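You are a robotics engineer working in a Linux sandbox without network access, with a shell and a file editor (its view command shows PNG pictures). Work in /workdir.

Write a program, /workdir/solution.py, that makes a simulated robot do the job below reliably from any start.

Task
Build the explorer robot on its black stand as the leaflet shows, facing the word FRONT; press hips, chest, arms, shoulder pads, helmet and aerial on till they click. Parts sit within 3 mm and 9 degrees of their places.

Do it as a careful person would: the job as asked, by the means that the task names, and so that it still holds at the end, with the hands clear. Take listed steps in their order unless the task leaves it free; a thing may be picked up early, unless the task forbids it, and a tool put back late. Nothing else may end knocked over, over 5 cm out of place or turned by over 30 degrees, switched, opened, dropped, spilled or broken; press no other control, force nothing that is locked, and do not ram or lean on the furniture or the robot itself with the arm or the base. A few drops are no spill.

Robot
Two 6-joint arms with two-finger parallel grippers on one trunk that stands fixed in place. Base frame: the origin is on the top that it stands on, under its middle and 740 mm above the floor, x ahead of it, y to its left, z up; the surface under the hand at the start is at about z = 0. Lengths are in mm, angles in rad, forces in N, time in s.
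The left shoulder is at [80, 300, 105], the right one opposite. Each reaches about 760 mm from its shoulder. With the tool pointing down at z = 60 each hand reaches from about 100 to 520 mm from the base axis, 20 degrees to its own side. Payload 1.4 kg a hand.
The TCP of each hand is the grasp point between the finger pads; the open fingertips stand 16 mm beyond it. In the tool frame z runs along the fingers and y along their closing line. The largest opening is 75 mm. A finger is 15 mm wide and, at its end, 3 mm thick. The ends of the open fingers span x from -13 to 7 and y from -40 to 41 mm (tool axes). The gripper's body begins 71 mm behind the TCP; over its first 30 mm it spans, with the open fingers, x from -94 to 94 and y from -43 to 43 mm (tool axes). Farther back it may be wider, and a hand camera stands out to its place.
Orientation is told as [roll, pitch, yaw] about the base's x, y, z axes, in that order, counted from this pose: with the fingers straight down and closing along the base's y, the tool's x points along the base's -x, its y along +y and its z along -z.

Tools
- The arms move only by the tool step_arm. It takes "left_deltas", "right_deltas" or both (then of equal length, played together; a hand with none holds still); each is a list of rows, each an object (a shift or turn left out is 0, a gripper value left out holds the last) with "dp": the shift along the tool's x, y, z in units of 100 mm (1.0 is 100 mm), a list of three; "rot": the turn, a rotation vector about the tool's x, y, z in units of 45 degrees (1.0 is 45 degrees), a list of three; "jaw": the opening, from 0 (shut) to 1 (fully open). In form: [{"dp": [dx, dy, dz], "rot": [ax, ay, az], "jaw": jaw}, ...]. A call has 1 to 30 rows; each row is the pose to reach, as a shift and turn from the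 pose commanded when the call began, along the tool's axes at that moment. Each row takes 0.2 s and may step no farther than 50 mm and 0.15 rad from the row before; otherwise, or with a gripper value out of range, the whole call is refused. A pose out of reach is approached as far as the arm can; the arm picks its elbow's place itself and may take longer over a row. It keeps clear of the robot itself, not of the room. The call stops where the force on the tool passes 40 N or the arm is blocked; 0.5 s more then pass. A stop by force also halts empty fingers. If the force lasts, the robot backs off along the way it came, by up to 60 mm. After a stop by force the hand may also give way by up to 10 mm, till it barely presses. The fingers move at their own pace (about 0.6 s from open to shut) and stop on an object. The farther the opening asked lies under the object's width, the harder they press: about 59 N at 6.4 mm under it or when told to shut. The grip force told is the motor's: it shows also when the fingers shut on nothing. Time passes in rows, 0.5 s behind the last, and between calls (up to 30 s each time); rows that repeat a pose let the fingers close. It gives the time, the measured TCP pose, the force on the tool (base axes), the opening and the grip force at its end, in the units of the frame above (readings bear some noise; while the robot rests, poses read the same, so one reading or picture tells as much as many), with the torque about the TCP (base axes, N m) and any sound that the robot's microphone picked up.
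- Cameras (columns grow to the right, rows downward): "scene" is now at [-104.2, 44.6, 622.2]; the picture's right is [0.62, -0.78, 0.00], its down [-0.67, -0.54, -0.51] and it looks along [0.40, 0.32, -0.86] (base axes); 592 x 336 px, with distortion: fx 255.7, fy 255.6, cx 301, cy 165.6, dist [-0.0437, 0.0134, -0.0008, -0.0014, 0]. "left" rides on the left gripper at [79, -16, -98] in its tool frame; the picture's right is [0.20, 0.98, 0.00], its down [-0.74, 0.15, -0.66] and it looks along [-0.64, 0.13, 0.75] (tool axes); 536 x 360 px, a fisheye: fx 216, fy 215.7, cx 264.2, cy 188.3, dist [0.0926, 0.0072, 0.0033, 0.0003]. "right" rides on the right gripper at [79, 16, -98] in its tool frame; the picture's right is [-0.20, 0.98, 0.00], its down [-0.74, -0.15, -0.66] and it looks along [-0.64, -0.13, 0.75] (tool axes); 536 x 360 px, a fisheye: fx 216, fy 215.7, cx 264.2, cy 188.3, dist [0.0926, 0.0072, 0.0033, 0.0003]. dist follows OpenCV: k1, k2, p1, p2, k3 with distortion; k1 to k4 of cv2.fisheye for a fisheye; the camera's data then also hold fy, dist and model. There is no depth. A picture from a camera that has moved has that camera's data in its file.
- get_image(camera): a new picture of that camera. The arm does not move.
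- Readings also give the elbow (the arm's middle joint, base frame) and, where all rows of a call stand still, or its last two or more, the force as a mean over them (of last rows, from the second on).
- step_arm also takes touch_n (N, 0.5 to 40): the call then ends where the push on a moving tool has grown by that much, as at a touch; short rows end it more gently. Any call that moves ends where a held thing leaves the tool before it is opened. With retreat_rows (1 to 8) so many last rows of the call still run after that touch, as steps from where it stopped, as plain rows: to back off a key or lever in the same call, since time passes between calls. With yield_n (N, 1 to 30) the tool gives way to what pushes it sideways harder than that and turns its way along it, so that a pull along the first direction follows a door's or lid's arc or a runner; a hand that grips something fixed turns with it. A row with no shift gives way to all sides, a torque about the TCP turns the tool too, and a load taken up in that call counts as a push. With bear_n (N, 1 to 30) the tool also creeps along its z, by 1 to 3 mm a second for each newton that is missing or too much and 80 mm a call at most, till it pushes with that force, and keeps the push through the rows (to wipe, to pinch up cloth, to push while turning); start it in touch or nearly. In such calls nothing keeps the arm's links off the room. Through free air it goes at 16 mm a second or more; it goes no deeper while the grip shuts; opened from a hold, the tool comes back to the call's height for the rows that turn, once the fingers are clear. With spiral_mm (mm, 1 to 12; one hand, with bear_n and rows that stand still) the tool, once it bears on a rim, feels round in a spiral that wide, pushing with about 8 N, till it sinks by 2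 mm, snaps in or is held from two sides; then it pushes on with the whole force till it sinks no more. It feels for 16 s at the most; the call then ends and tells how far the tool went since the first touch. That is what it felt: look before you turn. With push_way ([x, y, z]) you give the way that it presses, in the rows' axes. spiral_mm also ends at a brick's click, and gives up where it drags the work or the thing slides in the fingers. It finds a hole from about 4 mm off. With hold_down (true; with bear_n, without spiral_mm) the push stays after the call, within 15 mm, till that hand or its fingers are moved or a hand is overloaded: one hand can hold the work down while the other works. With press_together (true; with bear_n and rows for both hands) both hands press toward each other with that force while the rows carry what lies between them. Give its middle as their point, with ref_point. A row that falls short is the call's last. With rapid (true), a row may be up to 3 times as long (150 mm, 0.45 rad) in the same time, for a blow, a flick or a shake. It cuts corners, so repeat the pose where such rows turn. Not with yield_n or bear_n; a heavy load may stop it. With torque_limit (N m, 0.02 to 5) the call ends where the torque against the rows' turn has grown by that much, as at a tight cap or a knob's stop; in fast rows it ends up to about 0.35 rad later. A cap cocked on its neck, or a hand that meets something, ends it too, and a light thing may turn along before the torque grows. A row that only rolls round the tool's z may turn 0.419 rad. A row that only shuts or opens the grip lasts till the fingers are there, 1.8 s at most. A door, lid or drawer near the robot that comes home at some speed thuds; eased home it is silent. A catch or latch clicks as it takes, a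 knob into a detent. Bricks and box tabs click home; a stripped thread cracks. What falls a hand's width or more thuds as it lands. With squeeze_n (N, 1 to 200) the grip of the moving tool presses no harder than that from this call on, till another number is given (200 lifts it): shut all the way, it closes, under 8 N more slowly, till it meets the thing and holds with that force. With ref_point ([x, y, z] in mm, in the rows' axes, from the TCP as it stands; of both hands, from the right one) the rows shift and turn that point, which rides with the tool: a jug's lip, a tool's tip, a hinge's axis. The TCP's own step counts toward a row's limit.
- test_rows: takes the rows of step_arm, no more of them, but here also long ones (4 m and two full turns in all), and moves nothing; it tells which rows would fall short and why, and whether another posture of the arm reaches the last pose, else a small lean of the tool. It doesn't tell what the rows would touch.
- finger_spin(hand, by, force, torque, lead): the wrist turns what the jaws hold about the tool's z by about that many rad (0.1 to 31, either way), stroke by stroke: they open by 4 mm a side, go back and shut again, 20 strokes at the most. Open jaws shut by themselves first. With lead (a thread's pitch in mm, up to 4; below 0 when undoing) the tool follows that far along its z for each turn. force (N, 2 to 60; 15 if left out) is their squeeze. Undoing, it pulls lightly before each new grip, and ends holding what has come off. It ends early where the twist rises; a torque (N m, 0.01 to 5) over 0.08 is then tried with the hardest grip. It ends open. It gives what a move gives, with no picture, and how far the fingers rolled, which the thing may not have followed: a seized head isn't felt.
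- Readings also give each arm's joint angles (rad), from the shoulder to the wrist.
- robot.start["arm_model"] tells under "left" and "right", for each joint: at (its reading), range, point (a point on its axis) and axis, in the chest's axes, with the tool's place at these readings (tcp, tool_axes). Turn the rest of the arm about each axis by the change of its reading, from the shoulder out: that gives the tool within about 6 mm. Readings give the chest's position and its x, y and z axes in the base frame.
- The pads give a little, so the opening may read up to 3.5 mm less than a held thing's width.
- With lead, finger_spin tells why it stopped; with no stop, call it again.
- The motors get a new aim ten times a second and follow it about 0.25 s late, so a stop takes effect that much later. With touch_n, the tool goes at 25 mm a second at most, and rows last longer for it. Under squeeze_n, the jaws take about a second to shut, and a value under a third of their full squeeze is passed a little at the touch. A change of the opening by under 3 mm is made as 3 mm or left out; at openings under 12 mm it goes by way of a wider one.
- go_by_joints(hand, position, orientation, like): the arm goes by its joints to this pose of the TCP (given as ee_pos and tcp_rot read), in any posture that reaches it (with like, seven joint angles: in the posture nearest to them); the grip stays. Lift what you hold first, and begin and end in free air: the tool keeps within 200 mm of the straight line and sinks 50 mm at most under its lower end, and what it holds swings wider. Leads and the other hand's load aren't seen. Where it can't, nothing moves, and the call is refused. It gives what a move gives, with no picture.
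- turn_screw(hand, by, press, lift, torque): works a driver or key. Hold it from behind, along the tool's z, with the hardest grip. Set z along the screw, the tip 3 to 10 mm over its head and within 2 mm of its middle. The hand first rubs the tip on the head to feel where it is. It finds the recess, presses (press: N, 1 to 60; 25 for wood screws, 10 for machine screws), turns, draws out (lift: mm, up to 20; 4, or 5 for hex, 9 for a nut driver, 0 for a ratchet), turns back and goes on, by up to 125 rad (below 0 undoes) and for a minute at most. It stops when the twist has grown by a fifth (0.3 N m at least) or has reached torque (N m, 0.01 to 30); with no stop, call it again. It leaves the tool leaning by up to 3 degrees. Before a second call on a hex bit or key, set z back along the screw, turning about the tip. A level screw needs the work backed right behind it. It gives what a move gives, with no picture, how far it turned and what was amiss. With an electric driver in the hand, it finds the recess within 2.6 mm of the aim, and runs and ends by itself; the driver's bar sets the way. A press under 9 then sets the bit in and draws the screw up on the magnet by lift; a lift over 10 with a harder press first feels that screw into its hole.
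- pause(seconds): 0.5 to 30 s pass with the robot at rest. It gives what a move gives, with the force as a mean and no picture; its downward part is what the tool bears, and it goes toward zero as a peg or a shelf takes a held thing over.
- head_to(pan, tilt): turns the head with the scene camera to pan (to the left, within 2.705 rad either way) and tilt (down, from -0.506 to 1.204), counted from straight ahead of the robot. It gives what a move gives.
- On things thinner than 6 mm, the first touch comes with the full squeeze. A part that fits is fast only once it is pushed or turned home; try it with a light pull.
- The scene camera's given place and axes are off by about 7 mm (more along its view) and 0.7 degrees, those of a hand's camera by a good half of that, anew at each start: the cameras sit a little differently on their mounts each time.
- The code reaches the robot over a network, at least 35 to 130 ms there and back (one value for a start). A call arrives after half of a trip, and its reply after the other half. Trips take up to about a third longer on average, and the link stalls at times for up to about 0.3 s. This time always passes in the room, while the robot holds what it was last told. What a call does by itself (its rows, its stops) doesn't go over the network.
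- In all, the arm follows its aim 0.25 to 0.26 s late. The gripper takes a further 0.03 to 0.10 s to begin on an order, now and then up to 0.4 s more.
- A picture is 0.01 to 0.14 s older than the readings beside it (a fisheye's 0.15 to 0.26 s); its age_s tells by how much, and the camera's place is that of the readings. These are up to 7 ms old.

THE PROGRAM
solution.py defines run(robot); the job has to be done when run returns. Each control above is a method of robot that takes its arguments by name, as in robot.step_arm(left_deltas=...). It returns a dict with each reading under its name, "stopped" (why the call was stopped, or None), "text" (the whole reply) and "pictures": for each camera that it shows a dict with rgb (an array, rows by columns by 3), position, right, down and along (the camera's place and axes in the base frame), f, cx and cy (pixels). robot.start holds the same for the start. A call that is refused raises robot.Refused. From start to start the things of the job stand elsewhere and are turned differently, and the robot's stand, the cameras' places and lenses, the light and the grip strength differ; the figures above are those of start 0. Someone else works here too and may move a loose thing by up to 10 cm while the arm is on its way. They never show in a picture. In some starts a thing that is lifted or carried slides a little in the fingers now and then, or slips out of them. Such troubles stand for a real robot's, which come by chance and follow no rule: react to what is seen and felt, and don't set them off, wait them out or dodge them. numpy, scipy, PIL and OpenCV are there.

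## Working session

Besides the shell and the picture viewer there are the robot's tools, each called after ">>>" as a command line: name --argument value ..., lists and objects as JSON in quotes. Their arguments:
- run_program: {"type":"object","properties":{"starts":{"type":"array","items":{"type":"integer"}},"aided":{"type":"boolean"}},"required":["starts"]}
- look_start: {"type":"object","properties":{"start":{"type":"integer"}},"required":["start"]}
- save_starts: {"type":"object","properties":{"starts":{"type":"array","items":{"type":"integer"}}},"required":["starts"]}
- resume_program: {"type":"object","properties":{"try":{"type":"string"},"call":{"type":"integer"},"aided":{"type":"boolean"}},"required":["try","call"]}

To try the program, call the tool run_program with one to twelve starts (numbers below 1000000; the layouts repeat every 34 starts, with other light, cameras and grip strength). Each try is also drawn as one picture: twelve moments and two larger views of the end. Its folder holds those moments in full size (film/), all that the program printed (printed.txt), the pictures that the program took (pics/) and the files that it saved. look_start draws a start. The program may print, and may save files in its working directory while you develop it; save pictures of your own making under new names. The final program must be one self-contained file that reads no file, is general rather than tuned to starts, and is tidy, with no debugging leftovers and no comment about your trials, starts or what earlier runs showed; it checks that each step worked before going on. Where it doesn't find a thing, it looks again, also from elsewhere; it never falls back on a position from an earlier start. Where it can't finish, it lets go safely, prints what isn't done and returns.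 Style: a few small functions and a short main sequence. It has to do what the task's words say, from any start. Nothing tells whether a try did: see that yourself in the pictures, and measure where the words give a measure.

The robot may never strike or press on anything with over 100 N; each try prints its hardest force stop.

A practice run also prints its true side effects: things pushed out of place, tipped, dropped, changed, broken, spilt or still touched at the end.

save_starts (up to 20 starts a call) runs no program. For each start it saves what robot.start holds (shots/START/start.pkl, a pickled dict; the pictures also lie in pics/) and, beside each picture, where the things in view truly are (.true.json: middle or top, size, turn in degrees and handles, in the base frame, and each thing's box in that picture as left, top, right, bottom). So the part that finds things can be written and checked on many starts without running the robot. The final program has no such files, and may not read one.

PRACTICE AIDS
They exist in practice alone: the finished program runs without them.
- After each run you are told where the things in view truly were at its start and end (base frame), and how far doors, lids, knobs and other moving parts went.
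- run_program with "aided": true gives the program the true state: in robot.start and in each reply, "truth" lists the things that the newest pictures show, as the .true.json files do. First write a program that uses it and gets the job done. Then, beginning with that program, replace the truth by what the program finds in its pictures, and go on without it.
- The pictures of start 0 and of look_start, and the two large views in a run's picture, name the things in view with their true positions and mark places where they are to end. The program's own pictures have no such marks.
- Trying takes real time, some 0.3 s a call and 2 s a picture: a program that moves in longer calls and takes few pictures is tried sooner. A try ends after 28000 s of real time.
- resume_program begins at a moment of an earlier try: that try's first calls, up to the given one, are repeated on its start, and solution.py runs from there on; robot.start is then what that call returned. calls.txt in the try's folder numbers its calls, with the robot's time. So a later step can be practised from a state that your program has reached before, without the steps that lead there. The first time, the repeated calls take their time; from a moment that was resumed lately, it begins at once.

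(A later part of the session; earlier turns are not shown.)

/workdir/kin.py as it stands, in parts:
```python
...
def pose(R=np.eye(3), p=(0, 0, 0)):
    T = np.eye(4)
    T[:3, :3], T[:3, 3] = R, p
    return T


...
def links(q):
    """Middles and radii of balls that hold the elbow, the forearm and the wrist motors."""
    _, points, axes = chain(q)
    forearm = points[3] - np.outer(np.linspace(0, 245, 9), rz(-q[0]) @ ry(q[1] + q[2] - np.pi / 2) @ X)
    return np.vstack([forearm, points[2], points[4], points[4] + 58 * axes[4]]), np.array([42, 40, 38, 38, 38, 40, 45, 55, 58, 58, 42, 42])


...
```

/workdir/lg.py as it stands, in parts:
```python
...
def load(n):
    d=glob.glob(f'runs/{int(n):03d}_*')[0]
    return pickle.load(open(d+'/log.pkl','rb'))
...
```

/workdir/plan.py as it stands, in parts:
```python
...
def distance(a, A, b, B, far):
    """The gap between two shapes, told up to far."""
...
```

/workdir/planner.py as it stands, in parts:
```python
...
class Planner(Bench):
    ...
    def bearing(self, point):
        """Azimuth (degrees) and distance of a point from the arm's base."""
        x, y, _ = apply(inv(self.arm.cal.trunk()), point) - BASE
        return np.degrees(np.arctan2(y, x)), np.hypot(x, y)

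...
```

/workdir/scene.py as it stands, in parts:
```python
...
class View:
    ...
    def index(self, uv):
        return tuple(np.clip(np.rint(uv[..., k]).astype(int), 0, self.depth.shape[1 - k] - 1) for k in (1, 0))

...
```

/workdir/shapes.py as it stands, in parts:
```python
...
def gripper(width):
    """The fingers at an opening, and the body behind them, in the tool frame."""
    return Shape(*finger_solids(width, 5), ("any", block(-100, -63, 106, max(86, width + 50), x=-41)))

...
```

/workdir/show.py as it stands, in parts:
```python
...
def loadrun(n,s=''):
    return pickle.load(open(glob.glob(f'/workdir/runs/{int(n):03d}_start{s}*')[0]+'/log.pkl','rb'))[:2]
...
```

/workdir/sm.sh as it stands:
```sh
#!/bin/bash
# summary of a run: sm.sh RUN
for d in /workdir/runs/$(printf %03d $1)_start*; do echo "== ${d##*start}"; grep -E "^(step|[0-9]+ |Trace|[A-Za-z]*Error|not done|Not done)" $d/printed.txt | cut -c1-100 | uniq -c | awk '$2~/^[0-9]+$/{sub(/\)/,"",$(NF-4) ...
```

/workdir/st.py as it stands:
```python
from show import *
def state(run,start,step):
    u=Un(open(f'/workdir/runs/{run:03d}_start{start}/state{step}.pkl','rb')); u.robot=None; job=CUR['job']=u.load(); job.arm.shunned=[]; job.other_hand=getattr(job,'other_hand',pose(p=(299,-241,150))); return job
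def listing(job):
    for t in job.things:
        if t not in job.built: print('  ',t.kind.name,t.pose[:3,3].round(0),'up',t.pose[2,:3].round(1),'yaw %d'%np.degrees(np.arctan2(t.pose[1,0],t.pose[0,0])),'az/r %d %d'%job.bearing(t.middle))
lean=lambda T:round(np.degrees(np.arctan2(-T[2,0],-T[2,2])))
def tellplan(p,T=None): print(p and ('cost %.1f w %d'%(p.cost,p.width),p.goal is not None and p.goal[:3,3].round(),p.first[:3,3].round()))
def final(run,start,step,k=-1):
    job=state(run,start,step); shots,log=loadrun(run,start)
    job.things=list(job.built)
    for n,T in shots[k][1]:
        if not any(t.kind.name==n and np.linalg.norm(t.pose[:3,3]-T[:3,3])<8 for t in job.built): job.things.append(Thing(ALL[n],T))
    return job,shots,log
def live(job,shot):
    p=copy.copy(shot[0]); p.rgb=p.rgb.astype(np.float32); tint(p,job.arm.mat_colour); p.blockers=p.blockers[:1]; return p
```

```bash
cd /workdir && cat kin.py t82.py t10.py build.py; ./sm.sh 52 | cut -c1-220
```

```text
import copy
import itertools
from collections import namedtuple
from contextlib import suppress
from functools import cached_property, lru_cache

import cv2
import numpy as np
from scipy.spatial import ConvexHull
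from scipy.spatial.transform import Rotation as Rot

# ---------------------------------------------------------------- poses and the left arm's kinematics

X, Y, Z = np.eye(3)
DOWN = np.diag([-1.0, 1.0, -1.0])
BASE, HAND = np.array([60.0, 300, 105]), np.array([-44, 0, -166.25])
SWEEP = np.array([500, 500, 400, 250, 200, 120])  # about how far the hand moves for a radian of each joint
# The elbow is kept off its full stretch, where the arm does not follow its rows.
LIMITS = np.array([[-2.583, 3.019], [-1.536, 2.059], [0.42, 3.054], [-1.536, 1.536], [0.035, 3.107], [-2.059, 2.059]])


def rx(a):
    c, s = np.cos(a), np.sin(a)
    return np.array([[1, 0, 0], [0, c, -s], [0, s, c]])


def ry(a):
    c, s = np.cos(a), np.sin(a)
    return np.array([[c, 0, s], [0, 1, 0], [-s, 0, c]])


def rz(a):
    c, s = np.cos(a), np.sin(a)
    return np.array([[c, -s, 0], [s, c, 0], [0, 0, 1]])


def pose(R=np.eye(3), p=(0, 0, 0)):
    T = np.eye(4)
    T[:3, :3], T[:3, 3] = R, p
    return T


def inv(T):
    return pose(T[:3, :3].T, -T[:3, :3].T @ T[:3, 3])


def apply(T, points):
    return points @ T[:3, :3].T + T[:3, 3]


def unit(v):
    return v / np.linalg.norm(v, axis=-1, keepdims=True)


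def turn(w):
    return Rot.from_rotvec(w).as_matrix()


def rotvec(T):
    return Rot.from_matrix(T[:3, :3]).as_rotvec()


def difference(A, B):
    """The shift and the rotation vector that lead from pose B to pose A."""
    return np.r_[A[:3, 3] - B[:3, 3], rotvec(A[:3, :3] @ B[:3, :3].T)]


def shifted(T, d):
    return pose(turn(d[3:]) @ T[:3, :3], T[:3, 3] + d[:3])


def moved(T, d, pivot):
    return pose(p=pivot + d[:3]) @ pose(turn(d[3:])) @ pose(p=-pivot) @ T


def lifted(T, height):
    return pose(p=(0, 0, height)) @ T


def tool(yaw, lean, roll=0):
    """The tool's axes when it heads towards yaw and leans outward from pointing down (degrees)."""
    return rz(np.radians(yaw)) @ ry(-np.radians(lean)) @ rx(np.radians(roll)) @ DOWN


def chain(q):
    """The tool's pose, and a point and the axis of each joint."""
    A = rz(-q[0])
    shoulder = BASE + A @ [20, 0, 0]
    elbow = shoulder + A @ ry(q[1]) @ [0, 0, 264]
    wrist = elbow + A @ ry(q[1] + q[2] - np.pi / 2) @ [245, 0, 60]
    B = A @ ry(q[1] + q[2] + q[3] - np.pi)
    knuckle = wrist + B @ [0, 0, -74]
    C = B @ rx(q[4] - np.pi / 2) @ rz(q[5])
    return (pose(C @ DOWN, knuckle + C @ HAND), np.array([BASE, shoulder, elbow, wrist, knuckle, knuckle]),
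            np.array([-Z, A[:, 1], A[:, 1], A[:, 1], B[:, 0], C[:, 2]]))


def fk(q):
    return chain(q)[0]


def jac(q, point=np.zeros(3)):
    """How a point of the tool shifts, and the tool turns, with each joint."""
    T, points, axes = chain(q)
    return np.vstack([np.cross(axes, apply(T, point) - points).T, axes.T])


def links(q):
    """Middles and radii of balls that hold the elbow, the forearm and the wrist motors."""
    _, points, axes = chain(q)
    forearm = points[3] - np.outer(np.linspace(0, 245, 9), rz(-q[0]) @ ry(q[1] + q[2] - np.pi / 2) @ X)
    return np.vstack([forearm, points[2], points[4], points[4] + 58 * axes[4]]), np.array([42, 40, 38, 38, 38, 40, 45, 55, 58, 58, 42, 42])


def weight_lever(q):
    """The lever of the hand's weight about each joint."""
    return -jac(q, np.array([-40, 0, -110]))[2]


def ik(T):
    """Joint angles for a tool pose, or for a list of them; not a number where it is out of reach."""
    C = T[..., :3, :3] @ DOWN
    x, y, z = (T[..., :3, 3] - C @ HAND - BASE).T
    yaw, rows = np.arctan2(y, x), np.moveaxis(C, (-2, -1), (0, 1))
    ahead, side = np.cos(yaw) * rows[0] + np.sin(yaw) * rows[1], np.cos(yaw) * rows[1] - np.sin(yaw) * rows[0]
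    pitch, forearm = np.arctan2(ahead[2], rows[2, 2]), np.hypot(245, 60)
    out, up = np.hypot(x, y) + 74 * np.sin(pitch) - 20, z + 74 * np.cos(pitch)
    with np.errstate(invalid="ignore"):
        bend = np.arccos((out ** 2 + up ** 2 - 264 ** 2 - forearm ** 2) / (2 * 264 * forearm))
    shoulder = np.arctan2(out, up) - np.arctan2(forearm * np.sin(bend), 264 + forearm * np.cos(bend))
    elbow = bend + np.arctan2(60, 245)
    return np.array([-yaw, shoulder, elbow, pitch + np.pi - shoulder - elbow, np.arccos(np.clip(side[2], -1, 1)), np.arctan2(side[0], side[1])]).T


def margin(q):
    """How far the joints keep from their stops; below zero where they cannot take these angles."""
    return np.fmax(np.minimum(q - LIMITS[:, 0], LIMITS[:, 1] - q).min(-1), -1)


def read_pose(reply):
    return pose(Rot.from_euler("xyz", reply["left_tcp_rot"]).as_matrix() @ DOWN, reply["left_ee_pos"])
"""least clearance of the hand's bulk at the ends of calls: t82.py RUN:start [limit]"""
from st import *
run,start=map(int,sys.argv[1].split(':')); shots,log=loadrun(run,start); job=state(run,start,6); arm=job.arm; arm.fix=np.eye(4); C=None; prev=None
for k,(n,kw,r) in enumerate(log):
    if n=='go_by_joints': C=pose(Rot.from_euler('xyz',kw['orientation']).as_matrix()@DOWN,kw['position'])
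    elif n=='step_arm' and C is not None:
        P=[C@pose(turn(np.array(x.get('rot',(0,0,0)))*np.pi/4),np.array(x.get('dp',(0,0,0)))*100) for x in kw['left_deltas']]; C=P[-1]
        s=[s for s in shots if s[4]<=k]
        if not s: continue
        s=s[-1]; w=round(r['left_width']); res=[]
        for T in [read_pose(r)]+P[:-2:2]*(len(P)>9):
            q=ik(T); U=arm.tool(q); balls,radii=links(q); balls=apply(arm.cal.trunk(),balls)
            if np.isnan(q).any(): continue
            for name,V in s[1]:
                sh=ALL[name].shape
                if name==s[2] or np.linalg.norm(V[:3,3]-U[:3,3])>450: continue
                res+=[(distance(Shape(*gripper(w).solids[-1:]) if 0 else PALM.setdefault(w,None) or PALM.__setitem__(w,Shape(*gripper(w).solids[-1:])) or PALM[w],U,sh,V,25),'palm',name),(distance(WRIST,U,sh,V,25),'wrist',name),((sh.gap(V,balls)-radii).min(),'link%d'%(sh.gap(V,balls)-radii).argmin(),name)] if (PALM:=globals().setdefault('PALM',{})) is not None else []
        d=min(res)
        if d[0]<float(sys.argv[2]):
            if prev and prev[1:3]==list(d[1:]) and k-prev[4]<6: prev[0]=min(prev[0],d[0]); prev[4]=k
            else:
                if prev: print('%.0f'%prev[0],*prev[1:],end=' | ')
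                prev=[*d,k,k]
if prev: print('%.0f'%prev[0],*prev[1:])
from off import *
import glob
lean=lambda T:round(np.degrees(np.arctan2(-T[2,0],-T[2,2])))
class Dry(Job):
    def move(s,thing,goal,rest):
        p=s.plan_move(thing,goal); print('  ',len(s.built),'move',thing.kind.name,goal[:2,3].round(),'up',goal[2,:3].round(1),'cost %.1f'%p.cost,'w',p.width,'lean',lean(thing.pose@p.first),lean(goal@p.last)); thing.pose=rest
    def drag(s,thing):
        p=s.pinch(thing,25)
        print('  ',len(s.built),'drag',thing.kind.name,'r %.0f'%s.radius(thing),'cost %.1f tilt %.2f w %.0f'%(p.cost,(thing.pose@p.first)[2,1],p.width),'tip z %.0f'%apply(thing.pose@p.first,[1,0,14.7])[2]); thing.pose=thing.pose@p.last@inv(p.first)
    def mount(s,thing,seat):
        b=s.plan_mount(thing,seat); T=seat.at()@b.last
        if b.cost>8 or V: print('  ',len(s.built),seat.kind.name,'cost %.1f'%b.cost,'w',b.width,'lean',lean(T),'at',b.last[:3,3].round(),'rel',b.ending,'yaw',round(np.degrees(np.arctan2(T[1,1],T[0,1]))-90))
        thing.pose=seat.at(); s.built.append(thing)
def dry(n):
    f=f'/workdir/dry{n}.pkl'
    if not os.path.exists(f):
        arm,pics=load_survey(n); job=Job.__new__(Job); job.arm=arm; job.things=[]; job.built=[]; job.held=None; job.dice=np.random.default_rng(0)
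        job.take_stock(arm.calibrate(pics),False); Pk(open(f,'wb')).dump(job)
    job=Un(open(f,'rb')).load(); job.__class__=Dry; job.arm.shunned=[]; return job
V='-v' in sys.argv
if __name__=='__main__':
  for n in [int(a) for a in sys.argv[1:] if a!='-v']:
    job=dry(n); print('start',n); t0=time.time()
    for step in range(20):
        try: job.build()
        except Trouble as e: print('  FAIL',step,repr(e)); break
    print('  t %.0f'%(time.time()-t0),flush=True)
"""Joins the modules into one file without the development notes."""
import ast, re, sys
out=[]
for name in 'kin cam calib shapes fit parts scene arm plan bench planner job'.split():
    text=open(f'/workdir/{name}.py').read(); lines=text.split('\n'); drop=set()
    for node in ast.walk(ast.parse(text)):
        seg=lambda n: ast.get_source_segment(text,n)
        if (isinstance(node,ast.ImportFrom) and node.names[0].name=='*' or isinstance(node,ast.FunctionDef) and node.name=='note'
            or isinstance(node,ast.Expr) and seg(node).startswith('note(') or isinstance(node,ast.If) and seg(node.test)=='DEBUG'
            or isinstance(node,ast.Assign) and seg(node).startswith('DEBUG')):
            drop|=set(range(node.lineno-1,node.end_lineno))
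    out.append('\n'.join(l for i,l in enumerate(lines) if i not in drop).strip('\n'))
text='\n\n\n'.join(out)+'\n'
text=re.sub(r'\n{2,}(?=(def |class |@|# ---))','\n\n\n',text)
text=re.sub(r'\n{4,}','\n\n\n',text)
compile(text,'solution.py','exec')
open(sys.argv[1] if len(sys.argv)>1 else '/workdir/solution.py','w').write(text)
print(text.count('\n'),'lines')
== 12
0:26 1:45 2:63 3:81 4:100 5:117 6:134 
    step 7: stopped in row 10 (left hand): the held thing left the tool; the commanded pose is now the m

    Traceback (most recent call last):

    ValueError: zero-size array to reduction operation minimum which has no identity

== 13
0:26 1:44 2:62 3:80 4:98 5:115 
    step 6: stopped in row 5 (left hand): the held thing left the tool; the commanded pose is now the me
6:167 7:190 8:208 9:239 10:345 11:391 
    step 12: stopped in row 12 (left hand): the held thing left the tool; the commanded pose is now the
12:451 
    step 13: a pose was out of reach x2
13:575 14:593 15:612 16:631 17:653 18:677 
    step 19: the flag cannot be brought to its place x10

== 14
0:26 1:44 2:62 3:80 4:98 
    step 5: stopped in row 11 (left hand): the held thing left the tool; the commanded pose is now the m
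5:151 6:183 7:221 8:238 9:263 
    step 10: stopped in row 2 (left hand): the arm was blocked (hand on something outside); the commande
10:386 
    step 11: the left arm does not find its place
11:514 12:539 13:687 14:706 15:724 16:742 17:771 18:800 
    step 19: the flag cannot be brought to its place x10

== 9
0:26 
    step 1: the boot or a part near it is not where it was
1:75 2:93 3:111 4:129 5:146 6:163 
    Traceback (most recent call last):

    ValueError: zero-size array to reduction operation minimum which has no identity
```

```bash
cd /workdir && tail -32 runs/052_start12/printed.txt | cut -c1-260; cat pr.sh t72.py t80.py show.py | head -80
```

```text
    ~~~~~~~~~~~~~~~^^
  File "/workdir/job.py", line 208, in look_ahead
    if not (far and self.fetch(far[0])):
                    ~~~~~~~~~~^^^^^^^^
  File "/workdir/job.py", line 196, in fetch
    self.drag(thing)
    ~~~~~~~~~^^^^^^^
  File "/workdir/job.py", line 137, in drag
    arm, thing = self.arm, self.inspect(thing)
                           ~~~~~~~~~~~~^^^^^^^
  File "/workdir/job.py", line 129, in inspect
    self.take_stock(self.look_at(thing.middle), True, [thing])
    ~~~~~~~~~~~~~~~^^^^^^^^^^^^^^^^^^^^^^^^^^^^^^^^^^^^^^^^^^^
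  File "/workdir/bench.py", line 131, in take_stock
    self.things += scene.find([kind for kind in self.missing() if kind not in (LEAFLET, FLAG, LANTERN)], fallen=fallen)
                   ~~~~~~~~~~^^^^^^^^^^^^^^^^^^^^^^^^^^^^^^^^^^^^^^^^^^^^^^^^^^^^^^^^^^^^^^^^^^^^^^^^^^^^^^^^^^^^^^^^^^
  File "/workdir/scene.py", line 157, in find
    for place in self.spots(size, tries if kinds else 0):
                 ~~~~~~~~~~^^^^^^^^^^^^^^^^^^^^^^^^^^^^^
  File "/workdir/scene.py", line 130, in spots
    known, filled = len(self.known), self.unexplained()
                                     ~~~~~~~~~~~~~~~~^^
  File "/workdir/scene.py", line 122, in unexplained
    filled = np.min([np.where(shown, 1 - view.explained[at], 1) for view, shown, at in sights], 0)
    return _wrapreduction(a, np.minimum, 'min', axis, None, out,
                          keepdims=keepdims, initial=initial, where=where)
    return ufunc.reduce(obj, axis, dtype, out, **passkwargs)
           ~~~~~~~~~~~~^^^^^^^^^^^^^^^^^^^^^^^^^^^^^^^^^^^^^
ValueError: zero-size array to reduction operation minimum which has no identity
                                                                                                                                                                                                                                                                    
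#!/bin/bash
# compact print of a run's log: pr.sh RUN [from-regex] [start] [to-regex]
f=$(ls -d /workdir/runs/$(printf %03d $1)_start${3}*|head -1)/printed.txt
sed -n "/${2:-.}/,/${4:-NEVER}/p" $f | sed 's/  */ /g; s/\[ /[/g; s/ \]/]/g; s/\(\[[^]]*\]\)/\1/g; s/\([0-9]\.[0-9]\)[0-9]\{2,\}/\1/g' | python3 -c "
import sys,re
for l in sys.stdin:
    l=re.sub(r'\[([^\]\']*)\]',lambda m:'['+' '.join(('%.1f'%float(x)).replace('-0.0','0').replace('.0','') for x in m.group(1).split())+']' if re.fullmatch(r'[-0-9. e]*',m.group(1)) else m.group(0),l.rstrip())
    if l: print(l[:170])"
from st import *
run,start=map(int,sys.argv[1].split(':')); shots,log=loadrun(run,start); a,b=map(int,sys.argv[2:4])
sh={s[4]:(i,s) for i,s in enumerate(shots)}
for k,(n,kw,r) in enumerate(log):
    if a<=k<b:
        if n=='get_image':
            i,s=sh.get(k+1,(None,None)); print(k,'pic',i,s and (s[0].tool[:3,3].round(),lean(s[0].tool),np.round(getattr(s[0],'info',None) or ())),[(t['name'][-6:],np.round(t['centre']).astype(int).tolist(),t['yaw'],t.get('tilt')) for t in r.get('truth',[]) if any(w in t['name'] for w in sys.argv[4:])]); continue
        T=read_pose(r); print(k,n,len(kw.get('left_deltas',[])),'tip',apply(T,FINGERTIP).round(0),'cam z %.0f'%apply(T,WRIST.points)[:,2].min(),'q3 %.2f'%ik(T)[2],'w',r['left_width'],r['left_gripper_force'],'F',r['left_wrist_force'],(r['stopped'] or '')[:40],r.get('heard') or '')
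from st import *
run,start=map(int,sys.argv[1].split(':')); shots,log=loadrun(run,start); a,b=map(int,sys.argv[2:4]); last={}
for k,(n,kw,r) in enumerate(log):
    if a<=k<b:
        if r.get('heard'): print(k,'HEARD',r['heard'],np.round(r.get('left_wrist_force',0),1))
        if r.get('stopped'): print(k,'STOP',r['stopped'][:80])
        now={}
        for t in r.get('truth',[]):
            if any(w in t['name'] for w in sys.argv[4:]): now.setdefault(t['name'],[]).append((*np.round(t['centre']).astype(int).tolist(),round(t['yaw'])))
        for name,v in now.items():
            new=[x for x in v if not any(np.abs(np.subtract(x,y)).max()<1.5 for y in last.get(name,[]))]
            if new: print(k,name,new); last[name]=(last.get(name,[])+new)[-(2 if name in('white arm','orange shoulder pad','blue air tank') else 1):]
from devrun import *
from look import virt
from mont import *
import glob
def loadrun(n,s=''):
    return pickle.load(open(glob.glob(f'/workdir/runs/{int(n):03d}_start{s}*')[0]+'/log.pkl','rb'))[:2]
def overlay(shot,k=2):
    p,things,held,in_hand,idx=shot[:5]
    im=up(p.rgb[:,:,::-1].copy(),k); p=copy.copy(p); p.rgb=p.rgb.astype(np.float32)
    L=[(ALL[n].shape,T) for n,T in things if n!=held and n in ALL]
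    if held: L.append((ALL[held].shape,p.tool@in_hand))
    p.blockers=p.blockers[:1]
    for s,T in L:
        if np.linalg.norm(T[:3,3]-p.pose[:3,3])>330 or not p.shows(p.project(apply(T,s.middle)),-40): continue
        for u in Outline(s,T,p,[o for o in L if o[1] is not T],3).uv: cv2.circle(im,(int((u[0]+.5)*k*8-4),int((u[1]+.5)*k*8-4)),6,(0,255,255),-1,cv2.LINE_AA,3)
    return im
if __name__=='__main__':
    shots,log=loadrun(*sys.argv[1].split(':'))
    ims=[overlay(shots[int(i)])[80:640,236:836] for i in sys.argv[2:]]
    print(len(shots)); mont(ims,min(3,len(ims)))
```

```bash
cd /workdir && ./pr.sh 52 "^6 hips" 12 Traceback | head -40; python3 t72.py 52:12 134 260 helmet aerial | grep -v "^[0-9]* pic" | tail -40
```

```text
6 hips (call 134) wall 235 cpu 50
found 23 missing [] [('helmet', 731.0, 488.0, [-0.0, -0.0, 1.0])]
 crept [-0.1 -0.1 10.3]
step 7: stopped in row 10 (left hand): the held thing left the tool; the commanded pose is now the measured one
found 23 missing [] []
Traceback (most recent call last):
134 step_arm 30 tip [680. 419. 152.] cam z 149 q3 0.64 w 74.7 0.1 F [-2.3, -0.7, -1.1]  
135 step_arm 2 tip [681. 420. 154.] cam z 151 q3 0.63 w 74.7 0.0 F [-3.5, 0.1, -1.4]  
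137 step_arm 6 tip [641. 526. 137.] cam z 140 q3 0.70 w 74.7 0.0 F [2.1, 1.6, 0.8]  
139 step_arm 11 tip [715. 487.  49.] cam z 29 q3 0.93 w 56.6 0.1 F [-0.9, -0.6, 0.1]  
141 step_arm 14 tip [749. 499.  35.] cam z 12 q3 0.49 w 56.6 0.2 F [-3.2, -1.0, 0.1]  
142 step_arm 3 tip [746. 500.  30.] cam z 10 q3 0.49 w 56.6 0.0 F [-8.2, -3.6, 2.5]  
143 step_arm 3 tip [749. 501.  50.] cam z 24 q3 0.49 w 56.6 0.0 F [1.8, -0.6, 0.3]  
144 step_arm 3 tip [748. 501.  44.] cam z 20 q3 0.48 w 56.6 0.2 F [-3.4, -1.5, 1.0]  
145 step_arm 10 tip [750. 501.  56.] cam z 28 q3 0.49 w 0.0 4.2 F [-2.2, -0.7, -0.3] stopped in row 10 (left hand): the held  
146 go_by_joints 0 tip [747. 500.  42.] cam z 19 q3 0.48 w 0.0 4.3 F [-0.9, 0.1, 0.2]  
147 step_arm 2 tip [749. 500.  46.] cam z 21 q3 0.47 w 12.0 0.1 F [0.6, 0.1, -0.5]  
148 step_arm 11 tip [731. 493.  81.] cam z 57 q3 0.69 w 12.0 0.1 F [3.0, 0.6, 0.0]  
149 step_arm 30 tip [472. 242. 196.] cam z 193 q3 1.80 w 74.7 0.0 F [0.6, 0.4, 0.8]  
150 step_arm 7 tip [413. 225. 183.] cam z 185 q3 1.99 w 74.7 0.0 F [0.5, 0.0, 1.4]  
152 step_arm 18 tip [425. 273. 164.] cam z 229 q3 1.39 w 74.7 0.0 F [-1.9, 0.5, -1.2]  
154 step_arm 11 tip [422. 233. 222.] cam z 289 q3 1.29 w 74.7 0.0 F [-0.6, 0.4, -0.9]  
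156 step_arm 17 tip [350. 296. 156.] cam z 222 q3 1.74 w 4.5 0.0 F [1.0, -0.2, 0.9]  
158 step_arm 7 tip [323. 255. 199.] cam z 266 q3 1.62 w 40.3 0.0 F [0.3, -0.3, -0.1]  
160 step_arm 15 tip [293. 149. 156.] cam z 218 q3 1.77 w 40.3 0.0 F [-0.9, 0.0, 0.5]  
162 step_arm 9 tip [232.  41. 142.] cam z 211 q3 1.68 w 75.0 0.1 F [-1.0, 0.3, -0.7]  
164 step_arm 9 tip [154.  94. 123.] cam z 228 q3 1.77 w 75.0 0.0 F [0.6, -0.8, 0.5]  
166 step_arm 15 tip [189. 198. 114.] cam z 214 q3 2.05 w 40.0 0.1 F [0.5, 0.1, 0.4]  
168 step_arm 10 tip [196. 299. 130.] cam z 215 q3 2.06 w 6.1 0.0 F [1.6, 0.3, 0.3]  
170 step_arm 21 tip [294. 437. 161.] cam z 245 q3 1.60 w 6.1 0.0 F [-0.9, -0.2, -0.8]  
172 step_arm 9 tip [408. 463. 150.] cam z 202 q3 1.67 w 6.1 0.0 F [0.0, -0.5, 1.3]  
174 step_arm 17 tip [566. 480. 198.] cam z 206 q3 1.06 w 75.0 0.1 F [-3.3, -1.4, -1.6]  
176 step_arm 13 tip [486. 383. 202.] cam z 234 q3 1.25 w 75.0 0.0 F [1.2, 0.5, 0.9]  
```

```bash
cd /workdir && cat t73.py; python3 t73.py 52:12 139 148 6; python3 - <<'E'
from st import *
shots,log=loadrun(52,12)
for k in range(141,147): print(k,log[k][2]['text'][:700].replace('\n',' | '),'\n')
E
```

```text
from st import *
run,start=map(int,sys.argv[1].split(':')); shots,log=loadrun(run,start); a,b=map(int,sys.argv[2:4]); C=None
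np.set_printoptions(precision=3)
for k,(n,kw,r) in enumerate(log):
    if n=='go_by_joints': C=pose(Rot.from_euler('xyz',kw['orientation']).as_matrix()@DOWN,kw['position'])
    elif n=='step_arm' and C is not None:
        P=[C@pose(turn(np.array(x.get('rot',(0,0,0)))*np.pi/4),np.array(x.get('dp',(0,0,0)))*100) for x in kw['left_deltas']]; C=P[-1]
        if a<=k<b:
            for T in P[-int(sys.argv[4]):]: print('   ',ik(T),apply(T,FINGERTIP).round())
            print(k,np.delete(r['left_joint angles'],2),apply(read_pose(r),FINGERTIP).round(),'t',r['t'],r['text'][:0]); 
            if len(sys.argv)>5: print(r['text'])
    [-0.272  0.929  0.841  0.351  1.703  0.24 ] [709. 495. 103.]
    [-0.256  0.936  0.863  0.287  1.72   0.276] [719. 488. 101.]
    [-0.256  0.969  0.901  0.247  1.721  0.279] [718. 488.  70.]
    [-0.256  1.002  0.938  0.208  1.722  0.281] [716. 487.  39.]
    [-0.256  1.002  0.938  0.208  1.722  0.281] [716. 487.  39.]
    [-0.256  1.002  0.938  0.208  1.722  0.281] [716. 487.  39.]
139 [-0.258  0.986  0.934  0.225  1.716  0.271] [715. 487.  49.] t 284.5 
    [-0.267  1.228  0.564  0.36   1.698  0.262] [742. 498.  22.]
    [-0.267  1.247  0.529  0.375  1.697  0.261] [744. 499.  21.]
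    [-0.267  1.267  0.494  0.389  1.697  0.26 ] [745. 499.  21.]
    [-0.268  1.286  0.459  0.404  1.697  0.259] [746. 500.  20.]
    [-0.268  1.286  0.459  0.404  1.697  0.259] [746. 500.  20.]
    [-0.268  1.286  0.459  0.404  1.697  0.259] [746. 500.  20.]
141 [-0.264  1.25   0.496  0.375  1.709  0.269] [749. 499.  35.] t 288.2 
    [-0.271  1.286  0.459  0.404  1.697  0.259] [746. 502.  20.]
    [-0.271  1.286  0.459  0.404  1.697  0.259] [746. 502.  20.]
    [-0.271  1.286  0.459  0.404  1.697  0.259] [746. 502.  20.]
142 [-0.267  1.253  0.496  0.386  1.705  0.269] [746. 500.  30.] t 289.3 
    [-0.271  1.235  0.459  0.404  1.697  0.259] [749. 503.  56.]
    [-0.271  1.235  0.459  0.404  1.697  0.259] [749. 503.  56.]
    [-0.271  1.235  0.459  0.404  1.697  0.259] [749. 503.  56.]
143 [-0.267  1.227  0.494  0.379  1.705  0.267] [749. 501.  50.] t 290.5 
    [-0.271  1.262  0.459  0.404  1.697  0.259] [747. 503.  36.]
    [-0.271  1.262  0.459  0.404  1.697  0.259] [747. 503.  36.]
    [-0.271  1.262  0.459  0.404  1.697  0.259] [747. 503.  36.]
144 [-0.269  1.241  0.482  0.394  1.702  0.265] [748. 501.  44.] t 291.6 
    [-0.268  1.241  0.474  0.398  1.703  0.266] [748. 502.  46.]
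    [-0.268  1.241  0.474  0.398  1.703  0.266] [748. 502.  46.]
    [-0.268  1.241  0.474  0.398  1.703  0.266] [748. 502.  46.]
    [-0.268  1.241  0.474  0.398  1.703  0.266] [748. 502.  46.]
    [-0.268  1.241  0.474  0.398  1.703  0.266] [748. 502.  46.]
    [-0.268  1.241  0.474  0.398  1.703  0.266] [748. 502.  46.]
145 [-0.267  1.227  0.478  0.387  1.703  0.267] [750. 501.  56.] t 295.6 
    [-0.267  1.245  0.472  0.401  1.702  0.267] [748. 500.  44.]
    [-0.267  1.245  0.472  0.401  1.702  0.267] [748. 500.  44.]
147 [-0.267  1.241  0.476  0.394  1.703  0.267] [749. 500.  46.] t 297.3 
141 t: 288.2 | left_ee_pos: [738.0, 494.5, 43.5] | left_tcp_rot: [-0.297, -1.0, 0.773] | left_wrist_force: [-3.2, -1.0, 0.1] | left_mean force: [-2.97, -1.19, 1.51] | left_ft_torque: [0.0, -0.04, 0.04] | left_width: 56.6 | left_gripper_force: 0.2 | left_joint angles: [-0.264, 1.25, 0.0, 0.496, 0.375, 1.709, 0.269] | left_elbow: [321.0, 370.0, 187.9] | right_ee_pos: [298.3, -239.9, 127.1] | right_tcp_rot: [0.011, 0.008, 0.016] | right_wrist_force: [0.0, 0.6, 0.2] | right_mean force: [0.22, 0.01, -0.21] | right_ft_torque: [-0.02, -0.03, -0.01] | right_width: 75.0 | right_gripper_force: 0.1 | right_joint angles: [0.206, 0.068, 0.0, 1.749, 1.332, 1.56, 0.19] | right_elbow: [96.9, -291.9, 367.8] | left joints allow a turn about the tool' 

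142 t: 289.3 | left_ee_pos: [735.5, 495.4, 39.1] | left_tcp_rot: [-0.284, -0.986, 0.763] | left_wrist_force: [-8.2, -3.6, 2.5] | left_mean force: [-5.16, -1.39, 0.73] | left_ft_torque: [0.07, 0.03, 0.09] | left_width: 56.6 | left_gripper_force: 0.0 | left_joint angles: [-0.267, 1.253, 0.0, 0.496, 0.386, 1.705, 0.269] | left_elbow: [320.9, 370.9, 187.8] | right_ee_pos: [298.3, -239.9, 127.1] | right_tcp_rot: [0.011, 0.008, 0.016] | right_wrist_force: [0.0, -0.4, 0.3] | right_mean force: [-0.12, 0.06, -0.1] | right_ft_torque: [0.01, 0.01, -0.02] | right_width: 75.0 | right_gripper_force: 0.0 | right_joint angles: [0.206, 0.068, 0.0, 1.749, 1.332, 1.56, 0.19] | right_elbow: [96.9, -291.9, 367.8] | left joints allow a turn about the too 

143 t: 290.5 | left_ee_pos: [738.1, 496.2, 58.0] | left_tcp_rot: [-0.312, -1.016, 0.784] | left_wrist_force: [1.8, -0.6, 0.3] | left_mean force: [3.15, 0.49, -0.04] | left_ft_torque: [0.01, -0.02, 0.0] | left_width: 56.6 | left_gripper_force: 0.0 | left_joint angles: [-0.267, 1.227, 0.0, 0.494, 0.379, 1.705, 0.267] | left_elbow: [319.0, 371.1, 194.0] | right_ee_pos: [298.3, -239.9, 127.1] | right_tcp_rot: [0.011, 0.008, 0.016] | right_wrist_force: [0.9, 0.2, -0.5] | right_mean force: [0.04, 0.33, -0.03] | right_ft_torque: [0.01, 0.0, 0.0] | right_width: 75.0 | right_gripper_force: 0.0 | right_joint angles: [0.206, 0.068, 0.0, 1.749, 1.332, 1.56, 0.19] | right_elbow: [96.9, -291.9, 367.8] | left joints allow a turn about the tool's z 

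144 t: 291.6 | left_ee_pos: [736.4, 496.7, 52.4] | left_tcp_rot: [-0.3, -1.002, 0.774] | left_wrist_force: [-3.4, -1.5, 1.0] | left_mean force: [-3.23, -1.23, 0.11] | left_ft_torque: [-0.01, -0.02, 0.02] | left_width: 56.6 | left_gripper_force: 0.2 | left_joint angles: [-0.269, 1.241, 0.0, 0.482, 0.394, 1.702, 0.265] | left_elbow: [319.9, 372.3, 191.0] | right_ee_pos: [298.3, -239.9, 127.1] | right_tcp_rot: [0.011, 0.008, 0.016] | right_wrist_force: [-0.7, -0.2, -0.5] | right_mean force: [-0.16, 0.01, 0.1] | right_ft_torque: [-0.01, -0.02, -0.03] | right_width: 75.0 | right_gripper_force: 0.1 | right_joint angles: [0.206, 0.068, 0.0, 1.749, 1.332, 1.56, 0.19] | right_elbow: [96.9, -291.9, 367.8] | left joints allow a turn about the  

145 t: 295.6 | left_ee_pos: [738.6, 496.3, 63.7] | left_tcp_rot: [-0.321, -1.023, 0.791] | left_wrist_force: [-2.2, -0.7, -0.3] | left_mean force: [0.51, 0.09, -0.24] | left_ft_torque: [-0.04, -0.04, -0.01] | left_width: 0.0 | left_gripper_force: 4.2 | left_joint angles: [-0.267, 1.227, 0.0, 0.478, 0.387, 1.703, 0.267] | left_elbow: [318.9, 370.9, 194.2] | right_ee_pos: [298.3, -239.9, 127.1] | right_tcp_rot: [0.011, 0.008, 0.016] | right_wrist_force: [0.1, -0.1, 1.5] | right_mean force: [-0.22, 0.06, 0.1] | right_ft_torque: [-0.05, 0.0, -0.02] | right_width: 75.0 | right_gripper_force: 0.0 | right_joint angles: [0.206, 0.068, 0.0, 1.749, 1.332, 1.56, 0.19] | right_elbow: [96.9, -291.9, 367.8] | left joints allow a turn about the to 

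146 t: 296.3 | left_ee_pos: [736.4, 495.5, 50.2] | left_tcp_rot: [-0.297, -0.998, 0.77] | left_wrist_force: [-0.9, 0.1, 0.2] | left_ft_torque: [0.04, 0.03, 0.02] | left_width: 0.0 | left_gripper_force: 4.3 | left_joint angles: [-0.267, 1.241, 0.0, 0.483, 0.396, 1.703, 0.267] | left_elbow: [319.9, 371.1, 189.8] | right_ee_pos: [298.3, -239.9, 127.1] | right_tcp_rot: [0.011, 0.008, 0.016] | right_wrist_force: [0.8, -0.8, 0.0] | right_ft_torque: [-0.03, 0.03, -0.04] | right_width: 75.0 | right_gripper_force: 0.1 | right_joint angles: [0.206, 0.068, 0.0, 1.749, 1.332, 1.56, 0.19] | right_elbow: [96.9, -291.9, 367.8] | chest position: [-0.1, 0.1, 105.0] | chest axes: [[1.0, 0.0, 0.0], [0.0, 1.0, 0.0], [0.0, 0.0, 1.0]] | head pan, tilt: [ 
```

```bash
cd /workdir && python3 - <<'E'
from st import *
import re
for run,st in ((52,13),):
    shots,log=loadrun(run,st)
    for k,(n,kw,r) in enumerate(log):
        if n=='step_arm' and 'reach' in r['text']:
            i=r['text'].index('reach'); print(k,np.delete(r['left_joint angles'],2),r['left_ee_pos'],r['text'][max(0,i-200):i+400].replace('\n',' | '))
import glob
for f in sorted(glob.glob('shots/*/start.pkl'))[:40]:
    s=pickle.load(open(f,'rb')); print(f.split('/')[1],s['right_ee_pos'],s['right_tcp_rot'],end=' | ')
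E
```

```text
468 [-0.97  -0.644  2.646  0.649  0.997 -0.838] [220.4, 422.8, 50.1] 5] | left_ft_torque: [-0.02, 0.0, -0.01] | left_width: 54.2 | left_gripper_force: 0.0 | left_joint angles: [-0.97, -0.644, 0.0, 2.646, 0.649, 0.997, -0.838] | left_elbow: [-18.0, 186.1, 316.0] | left hand out of reach, approached as far as the arm can: row 2 (row 2: the arm would meet the robot's body; short by 5.0 mm and 0.0 rad) | right_ee_pos: [298.3, -241.5, 126.2] | right_tcp_rot: [0.01, 0.014, 0.011] | right_wrist_force: [0.0, -0.4, 0.0] | right_ft_torque: [0.01, -0.02, 0.0] | right_width: 75.0 | right_gripper_force: 0.0 | right_joint angles: [0.199, 0.073, 0.0, 1.749, 1.332, 1.559, 0.188] | right_elbow: [98.2, -29
504 [-0.956 -0.623  2.646  0.627  1.012 -0.836] [222.7, 425.7, 47.9] left_ft_torque: [-0.03, -0.01, -0.04] | left_width: 53.8 | left_gripper_force: 0.0 | left_joint angles: [-0.956, -0.623, 0.0, 2.646, 0.627, 1.012, -0.836] | left_elbow: [-17.1, 190.9, 319.0] | left hand out of reach, approached as far as the arm can: row 3 (row 3: the arm would meet the robot's body; short by 8.0 mm and 0.0 rad) | right_ee_pos: [298.4, -241.5, 126.2] | right_tcp_rot: [0.01, 0.014, 0.011] | right_wrist_force: [-0.2, -0.5, -0.4] | right_ft_torque: [-0.02, -0.01, -0.02] | right_width: 75.0 | right_gripper_force: 0.0 | right_joint angles: [0.199, 0.073, 0.0, 1.749, 1.332, 1.559, 0.188] | right_elbow: [98.9
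0 [298.8, -240.3, 127.4] [0.009, 0.004, 0.015] | 1 [299.0, -242.4, 126.7] [0.007, 0.009, 0.004] | 10 [298.8, -241.1, 125.7] [0.01, 0.014, 0.009] | 11 [303.1, -241.6, 182.4] [0.145, -0.497, -0.03] | 12 [298.4, -239.8, 127.1] [0.011, 0.008, 0.016] | 13 [298.0, -241.5, 126.1] [0.01, 0.016, 0.011] | 14 [299.2, -240.6, 125.8] [0.011, 0.011, 0.009] | 15 [299.1, -241.5, 125.4] [0.007, 0.01, 0.014] | 16 [297.7, -240.1, 128.7] [0.011, 0.001, 0.014] | 17 [298.6, -241.1, 125.5] [0.008, 0.012, 0.014] | 18 [297.8, -240.5, 125.8] [0.007, 0.014, 0.014] | 19 [298.5, -241.1, 126.5] [0.007, 0.012, 0.014] | 2 [299.1, -241.7, 126.1] [0.007, 0.011, 0.01] | 3 [298.2, -240.7, 125.4] [0.01, 0.014, 0.014] | 4 [298.5, -241.7, 126.0] [0.009, 0.014, 0.007] | 5 [298.4, -241.6, 126.1] [0.009, 0.014, 0.01] | 6 [298.2, -241.1, 125.7] [0.009, 0.014, 0.014] | 7 [299.0, -241.7, 125.9] [0.005, 0.012, 0.012] | 9 [298.4, -241.1, 125.9] [0.011, 0.012, 0.012] | 
```

```bash
cd /workdir && python3 - <<'E'
from st import *
import glob
E=[];B=[]
for f in sorted(glob.glob('runs/0[3-5]*/log.pkl')):
    try: shots,log=pickle.load(open(f,'rb'))[:2]
    except Exception as e: continue
    for n,kw,r in log:
        if 'left_elbow' in r and n=='step_arm':
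            (B if "robot's body" in r['text'] else E).append([*r['left_elbow'],*np.delete(r['left_joint angles'],2)[:3]])
    del shots,log
E=np.array(E);B=np.array(B); print(len(E),B)
for x0 in range(-120,200,30):
    m=(E[:,0]>x0)&(E[:,0]<=x0+30)
    if m.any(): print(x0,m.sum(),E[m][E[m,1].argmin()])
E
```

```text
11409 [[-31.1   388.7   323.9     0.775  -0.593   2.428]
 [-18.1   368.9   338.      0.726  -0.49    2.388]
 [-10.    373.8   338.9     0.815  -0.48    2.436]
 [-18.    186.1   316.     -0.97   -0.644   2.646]
 [-17.1   190.9   319.     -0.956  -0.623   2.646]]
-120 10 [-99.1   308.9   298.9     0.058  -0.744   2.496]
-90 42 [-70.    201.8   295.9    -0.644  -0.764   2.59 ]
-60 121 [-43.7   184.    302.     -0.841  -0.728   2.096]
-30 351 [ -1.8   165.    308.1    -1.138  -0.695   2.524]
0 684 [ 10.1   221.2   342.9    -1.005  -0.445   2.639]
30 1006 [ 32.1   267.    360.9    -0.871  -0.243   2.436]
60 982 [ 83.9   228.    362.9     1.253   0.213   1.339]
90 3075 [118.9   136.8   320.      1.223   0.621   1.134]
120 2226 [126.    138.9   318.9     1.18    0.623   1.243]
150 1429 [164.    161.    320.1     0.93    0.621   0.867]
180 340 [194.9   136.9   287.1     0.878   0.812   0.827]
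```

```bash
cd /workdir && cat > t83.py <<'E'
from st import *
import glob
Q=[];B=[]
for f in sorted(glob.glob('runs/0[3-5]*/log.pkl')):
    try: shots,log=pickle.load(open(f,'rb'))[:2]
    except Exception as e: continue
    for n,kw,r in log:
        if 'left_elbow' in r and n=='step_arm':
            q=np.delete(r['left_joint angles'],2)
            if "robot's body" in r['text']: B.append((f[5:16],q,r['left_width'],r['text'][r['text'].index('as far as'):][:130]))
            elif q[2]>2.2: Q.append((q,r['left_width']))
    del shots,log
pickle.dump((Q,B),open('/tmp/qb.pkl','wb'))
E
python3 t83.py; python3 - <<'E'
from st import *
Q,B=pickle.load(open('/tmp/qb.pkl','rb'))
def f(q,w):
    T=fk(q); balls,radii=links(q); I=np.eye(4)
    return np.r_[distance(gripper(round(w)),T,BODY,I,60),distance(WRIST,T,BODY,I,60),(BODY.gap(I,balls)-radii)[[0,10,11]]]
for b in B: print(b[0],b[1],f(b[1],b[2]),b[3])
F=np.array([f(*x) for x in Q]); print(len(F))
for c in range(5):
    o=np.argsort(F[:,c])[:4]; print(c,[ (F[i].round().tolist(),Q[i][0].round(2).tolist()) for i in o[:2]], np.percentile(F[:,c],[1,5,20]))
print(np.sort([q[2] for q,w in Q])[-20:])
E
```

```text
Traceback (most recent call last):
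  File "/workdir/t83.py", line 10, in <module>
    if "robot's body" in r['text']: B.append((f[5:16],q,r['left_width'],r['text'][r['text'].index('as far as'):][:130]))
                                                                                  ~~~~~~~~~~~~~~~^^^^^^^^^^^^^
ValueError: substring not found
Traceback (most recent call last):
  File "<stdin>", line 2, in <module>
FileNotFoundError: [Errno 2] No such file or directory: '/tmp/qb.pkl'
```

```bash
cd /workdir && sed -i "s/r\['text'\]\[r\['text'\].index('as far as'):\]\[:130\]/r['text'][r['text'].index(\"robot's body\")-80:][:130]/" t83.py && python3 t83.py; cat > t84.py <<'E'
from st import *
Q,B=pickle.load(open('/tmp/qb.pkl','rb'))
def f(q,w):
    T=fk(q); balls,radii=links(q); I=np.eye(4)
    return np.r_[distance(gripper(round(w)),T,BODY,I,60),distance(WRIST,T,BODY,I,60),(BODY.gap(I,balls)-radii)[[0,10,11]]]
for b in B: print(b[0],b[1],f(b[1],b[2]),b[3])
F=np.array([f(*x) for x in Q]); print(len(F))
for c in range(5):
    o=np.argsort(F[:,c])[:4]; print(c,[ (F[i].round().tolist(),Q[i][0].round(2).tolist()) for i in o[:2]], np.percentile(F[:,c],[1,5,20]))
print(np.sort([q[2] for q,w in Q])[-20:])
E
python3 t84.py
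```

```text
033_start5/ [ 0.775 -0.593  2.428  1.278  1.513 -0.935] [-13.061   5.775 110.865  36.896  66.96 ] reach, approached as far as the arm can: row 20 (row 20: the arm would meet the robot's body; short by 7.0 mm and 0.035 rad)
right
033_start5/ [ 0.726 -0.49   2.388  1.269  1.513 -0.944] [  0.19    9.568 109.01   35.034  86.661] tops so far: 1
stopped in row 27 (left hand): the arm was blocked (arm near the robot's body); the commanded pose is now the measu
040_start5/ [ 0.815 -0.48   2.436  1.262  1.564 -0.857] [-6.89   2.832 95.712 25.485 82.514] reach, approached as far as the arm can: row 10 (row 10: the arm would meet the robot's body; short by 8.0 mm and 0.052 rad)
right
052_start13 [-0.97  -0.644  2.646  0.649  0.997 -0.838] [24.726 14.678 61.227 29.423 80.579] f reach, approached as far as the arm can: row 2 (row 2: the arm would meet the robot's body; short by 5.0 mm and 0.0 rad)
right_e
052_start13 [-0.956 -0.623  2.646  0.627  1.012 -0.836] [25.072 17.182 59.32  32.857 83.972] f reach, approached as far as the arm can: row 3 (row 3: the arm would meet the robot's body; short by 8.0 mm and 0.0 rad)
right_e
923
0 [([-17.0, 5.0, 111.0, 37.0, 67.0], [0.77, -0.6, 2.43, 1.27, 1.51, -0.94]), ([-12.0, 3.0, 96.0, 25.0, 83.0], [0.82, -0.48, 2.44, 1.26, 1.57, -0.86])] [ 0.911 15.339 49.809]
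1 [([16.0, -10.0, 107.0, 81.0, 134.0], [0.36, -0.04, 2.4, 1.14, 1.48, 0.2]), ([14.0, -10.0, 106.0, 80.0, 134.0], [0.36, -0.04, 2.4, 1.14, 1.48, 0.2])] [ 0.414  5.128 21.624]
2 [([60.0, 31.0, 19.0, 70.0, 111.0], [-0.74, -0.39, 2.75, 0.01, 1.24, -0.27]), ([60.0, 31.0, 19.0, 70.0, 111.0], [-0.74, -0.39, 2.75, 0.01, 1.24, -0.27])] [24.893 43.309 59.944]
3 [([14.0, 17.0, 65.0, 9.0, 59.0], [0.46, -0.78, 2.67, 0.7, 2.08, 0.67]), ([49.0, 2.0, 48.0, 10.0, 47.0], [0.24, -0.89, 2.77, 0.36, 1.42, -0.05])] [12.669 33.672 61.666]
4 [([17.0, 39.0, 53.0, 41.0, 25.0], [1.39, -0.27, 2.27, 0.79, 1.88, 0.77]), ([23.0, 39.0, 53.0, 42.0, 26.0], [1.39, -0.27, 2.27, 0.79, 1.88, 0.77])] [ 30.647  53.682 103.136]
[2.71  2.71  2.712 2.714 2.714 2.714 2.723 2.726 2.731 2.733 2.744 2.744 2.747 2.747 2.754 2.761 2.765 2.766 2.766 2.766]
```

```bash
cd /workdir && python3 - <<'E'
import json,glob,numpy as np
for d in sorted(glob.glob('shots/*'),key=lambda s:int(s.split('/')[1])):
    seen={}
    for f in glob.glob(d+'/pics/*.true.json')+glob.glob(d+'/*.true.json'):
        J=json.load(open(f)); J=J if isinstance(J,list) else J.get('things',J)
        for t in J:
            if t['name'] in('white helmet','orange aerial'): 
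                c=t.get('centre') or t.get('middle'); seen[t['name'][-6:]]=(round(np.hypot(c[0]-60,c[1]-300)),round(np.degrees(np.arctan2(c[1]-300,c[0]-60))),t['yaw'])
    print(d,seen)
E
cat t68.py; ./pr.sh 52 "^6 hips" 9 Traceback | head -30
```

```text
shots/0 {}
shots/1 {}
shots/2 {}
shots/3 {}
shots/4 {}
shots/5 {}
shots/6 {}
shots/7 {}
shots/9 {}
shots/10 {}
shots/11 {}
shots/12 {}
shots/13 {}
shots/14 {}
shots/15 {}
shots/16 {}
shots/17 {}
shots/18 {}
shots/19 {}
from st import *
cases=[(51,0,6),(40,5,6),(51,9,6),(51,10,6),(40,11,6),(51,12,7),(33,1,6)]
for run,start,step in cases:
    job=state(run,start,step)
    for kind in (HELMET,AERIAL):
        t=job.all(kind)[0]
        if job.radius(t)<660: continue
        t0=time.time(); P=job.pinches(t); t1=time.time(); job.known_pinches[t.pose.tobytes()]=P; p=job.imagined(6,t,True).pinch(t,25)
        az,r=job.bearing(t.middle); psi=(np.degrees(np.arctan2(t.pose[1,0],t.pose[0,0]))-az+90)%180-90
        if not p: print(start,kind.name,'r%d psi%d'%(r,psi),'none',len(P)); continue
        T=t.pose@p.first; print(start,kind.name,'r%d psi%d'%(r,psi),'best %.1f used %.1f w %.0f'%(min(x[0] for x in P),p.cost,p.width),'tip',apply(p.first,FINGERTIP).round(),'y',p.first[:3,1].round(1),'lean %d'%np.degrees(np.arccos(-T[2,2])),'q3 %.2f'%job.arm.joints(T)[2],len(P),'%.1fs %.1fs'%(t1-t0,time.time()-t1))
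6 hips (call 163) wall 297 cpu 79
 plan 0.7 w 38 lean 32.0
 other rest 0.15 0.15 [0 0 1]
 seen chest 0.15 [-0.5 -0.2 0 0 0 0.3]
 gripped -0.9 share 0.25 in hand [0.9 0 2.1 -1.5 0.4 -1.7]
 H 0.28 307.8
 seen chest 0.22 [-0.8 -1.4 0 0 0 0.7]
found 23 missing [] [('helmet', 778.0, 469.0, [0.0, -0.0, 1.0])]
 crept [-0.8 -0.6 0.6]
 pinch helmet 16.0 tilt -0.59 tip z 27.09 26.6 22.6 by 126.0 miss [0.7 0.1 4.7]
 carried 5.8 18.2 [120.8 47.1 8.7]
 gone? helmet 878.28
found 23 missing [] [('helmet', 790.0, 454.0, [-0.0, 0.0, 1.0])]
found 23 missing [] [('helmet', 787.0, 451.0, [-0.0, -0.0, 1.0])]
 crept [0.1 -1 -1.2]
 pinch helmet 17.49 tilt -0.59 tip z 23.34 30.5 11.0 by 126.0 miss [1.1 -0.4 0.3]
 carried 0.0 8.9 [0.1 0.5 0.3]
 gone? helmet 1678.35
 gone? helmet 2324.34
found 23 missing [] [('helmet', 805.0, 458.0, [-0.0, -0.0, 1.0])]
Traceback (most recent call last):
```

```bash
cd /workdir && cat > t85.py <<'E'
from st import *
import glob
best={}
for f in sorted(glob.glob('runs/0[3-9]*/state0.pkl')):
    run,start=int(f[5:8]),int(f.split('start')[1].split('/')[0]); best[start]=run
for start,run in sorted(best.items()):
    try: job=state(run,start,0)
    except Exception as e: print(start,'x',e); continue
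    out=[]
    for k in (HELMET,AERIAL):
        for t in job.all(k):
            az,r=job.bearing(t.middle); out.append('%s az %d r %d psi %d'%(k.name,az,r,(np.degrees(np.arctan2(t.pose[1,0],t.pose[0,0]))-az+45)%90-45))
    print(start,run,*out,sep='  ')
E
python3 t85.py
```

```text
0  51  helmet az 16 r 724 psi 8  aerial az 1 r 701 psi 37
1  33  helmet az 21 r 722 psi 14  aerial az 12 r 687 psi -21
3  33  helmet az 15 r 659 psi 32  aerial az 4 r 645 psi 18
5  40  helmet az 13 r 689 psi -15  aerial az 20 r 708 psi -10
9  52  helmet az 11 r 743 psi -42  aerial az 1 r 707 psi -22
10  51  helmet az 21 r 647 psi -37  aerial az 13 r 734 psi 39
11  40  helmet az 16 r 618 psi -11  aerial az 7 r 742 psi 15
12  52  helmet az 16 r 697 psi 43  aerial az -2 r 695 psi -19
13  52  helmet az 15 r 665 psi 12  aerial az 5 r 727 psi -39
14  52  helmet az 18 r 633 psi 9  aerial az 4 r 731 psi -37
```

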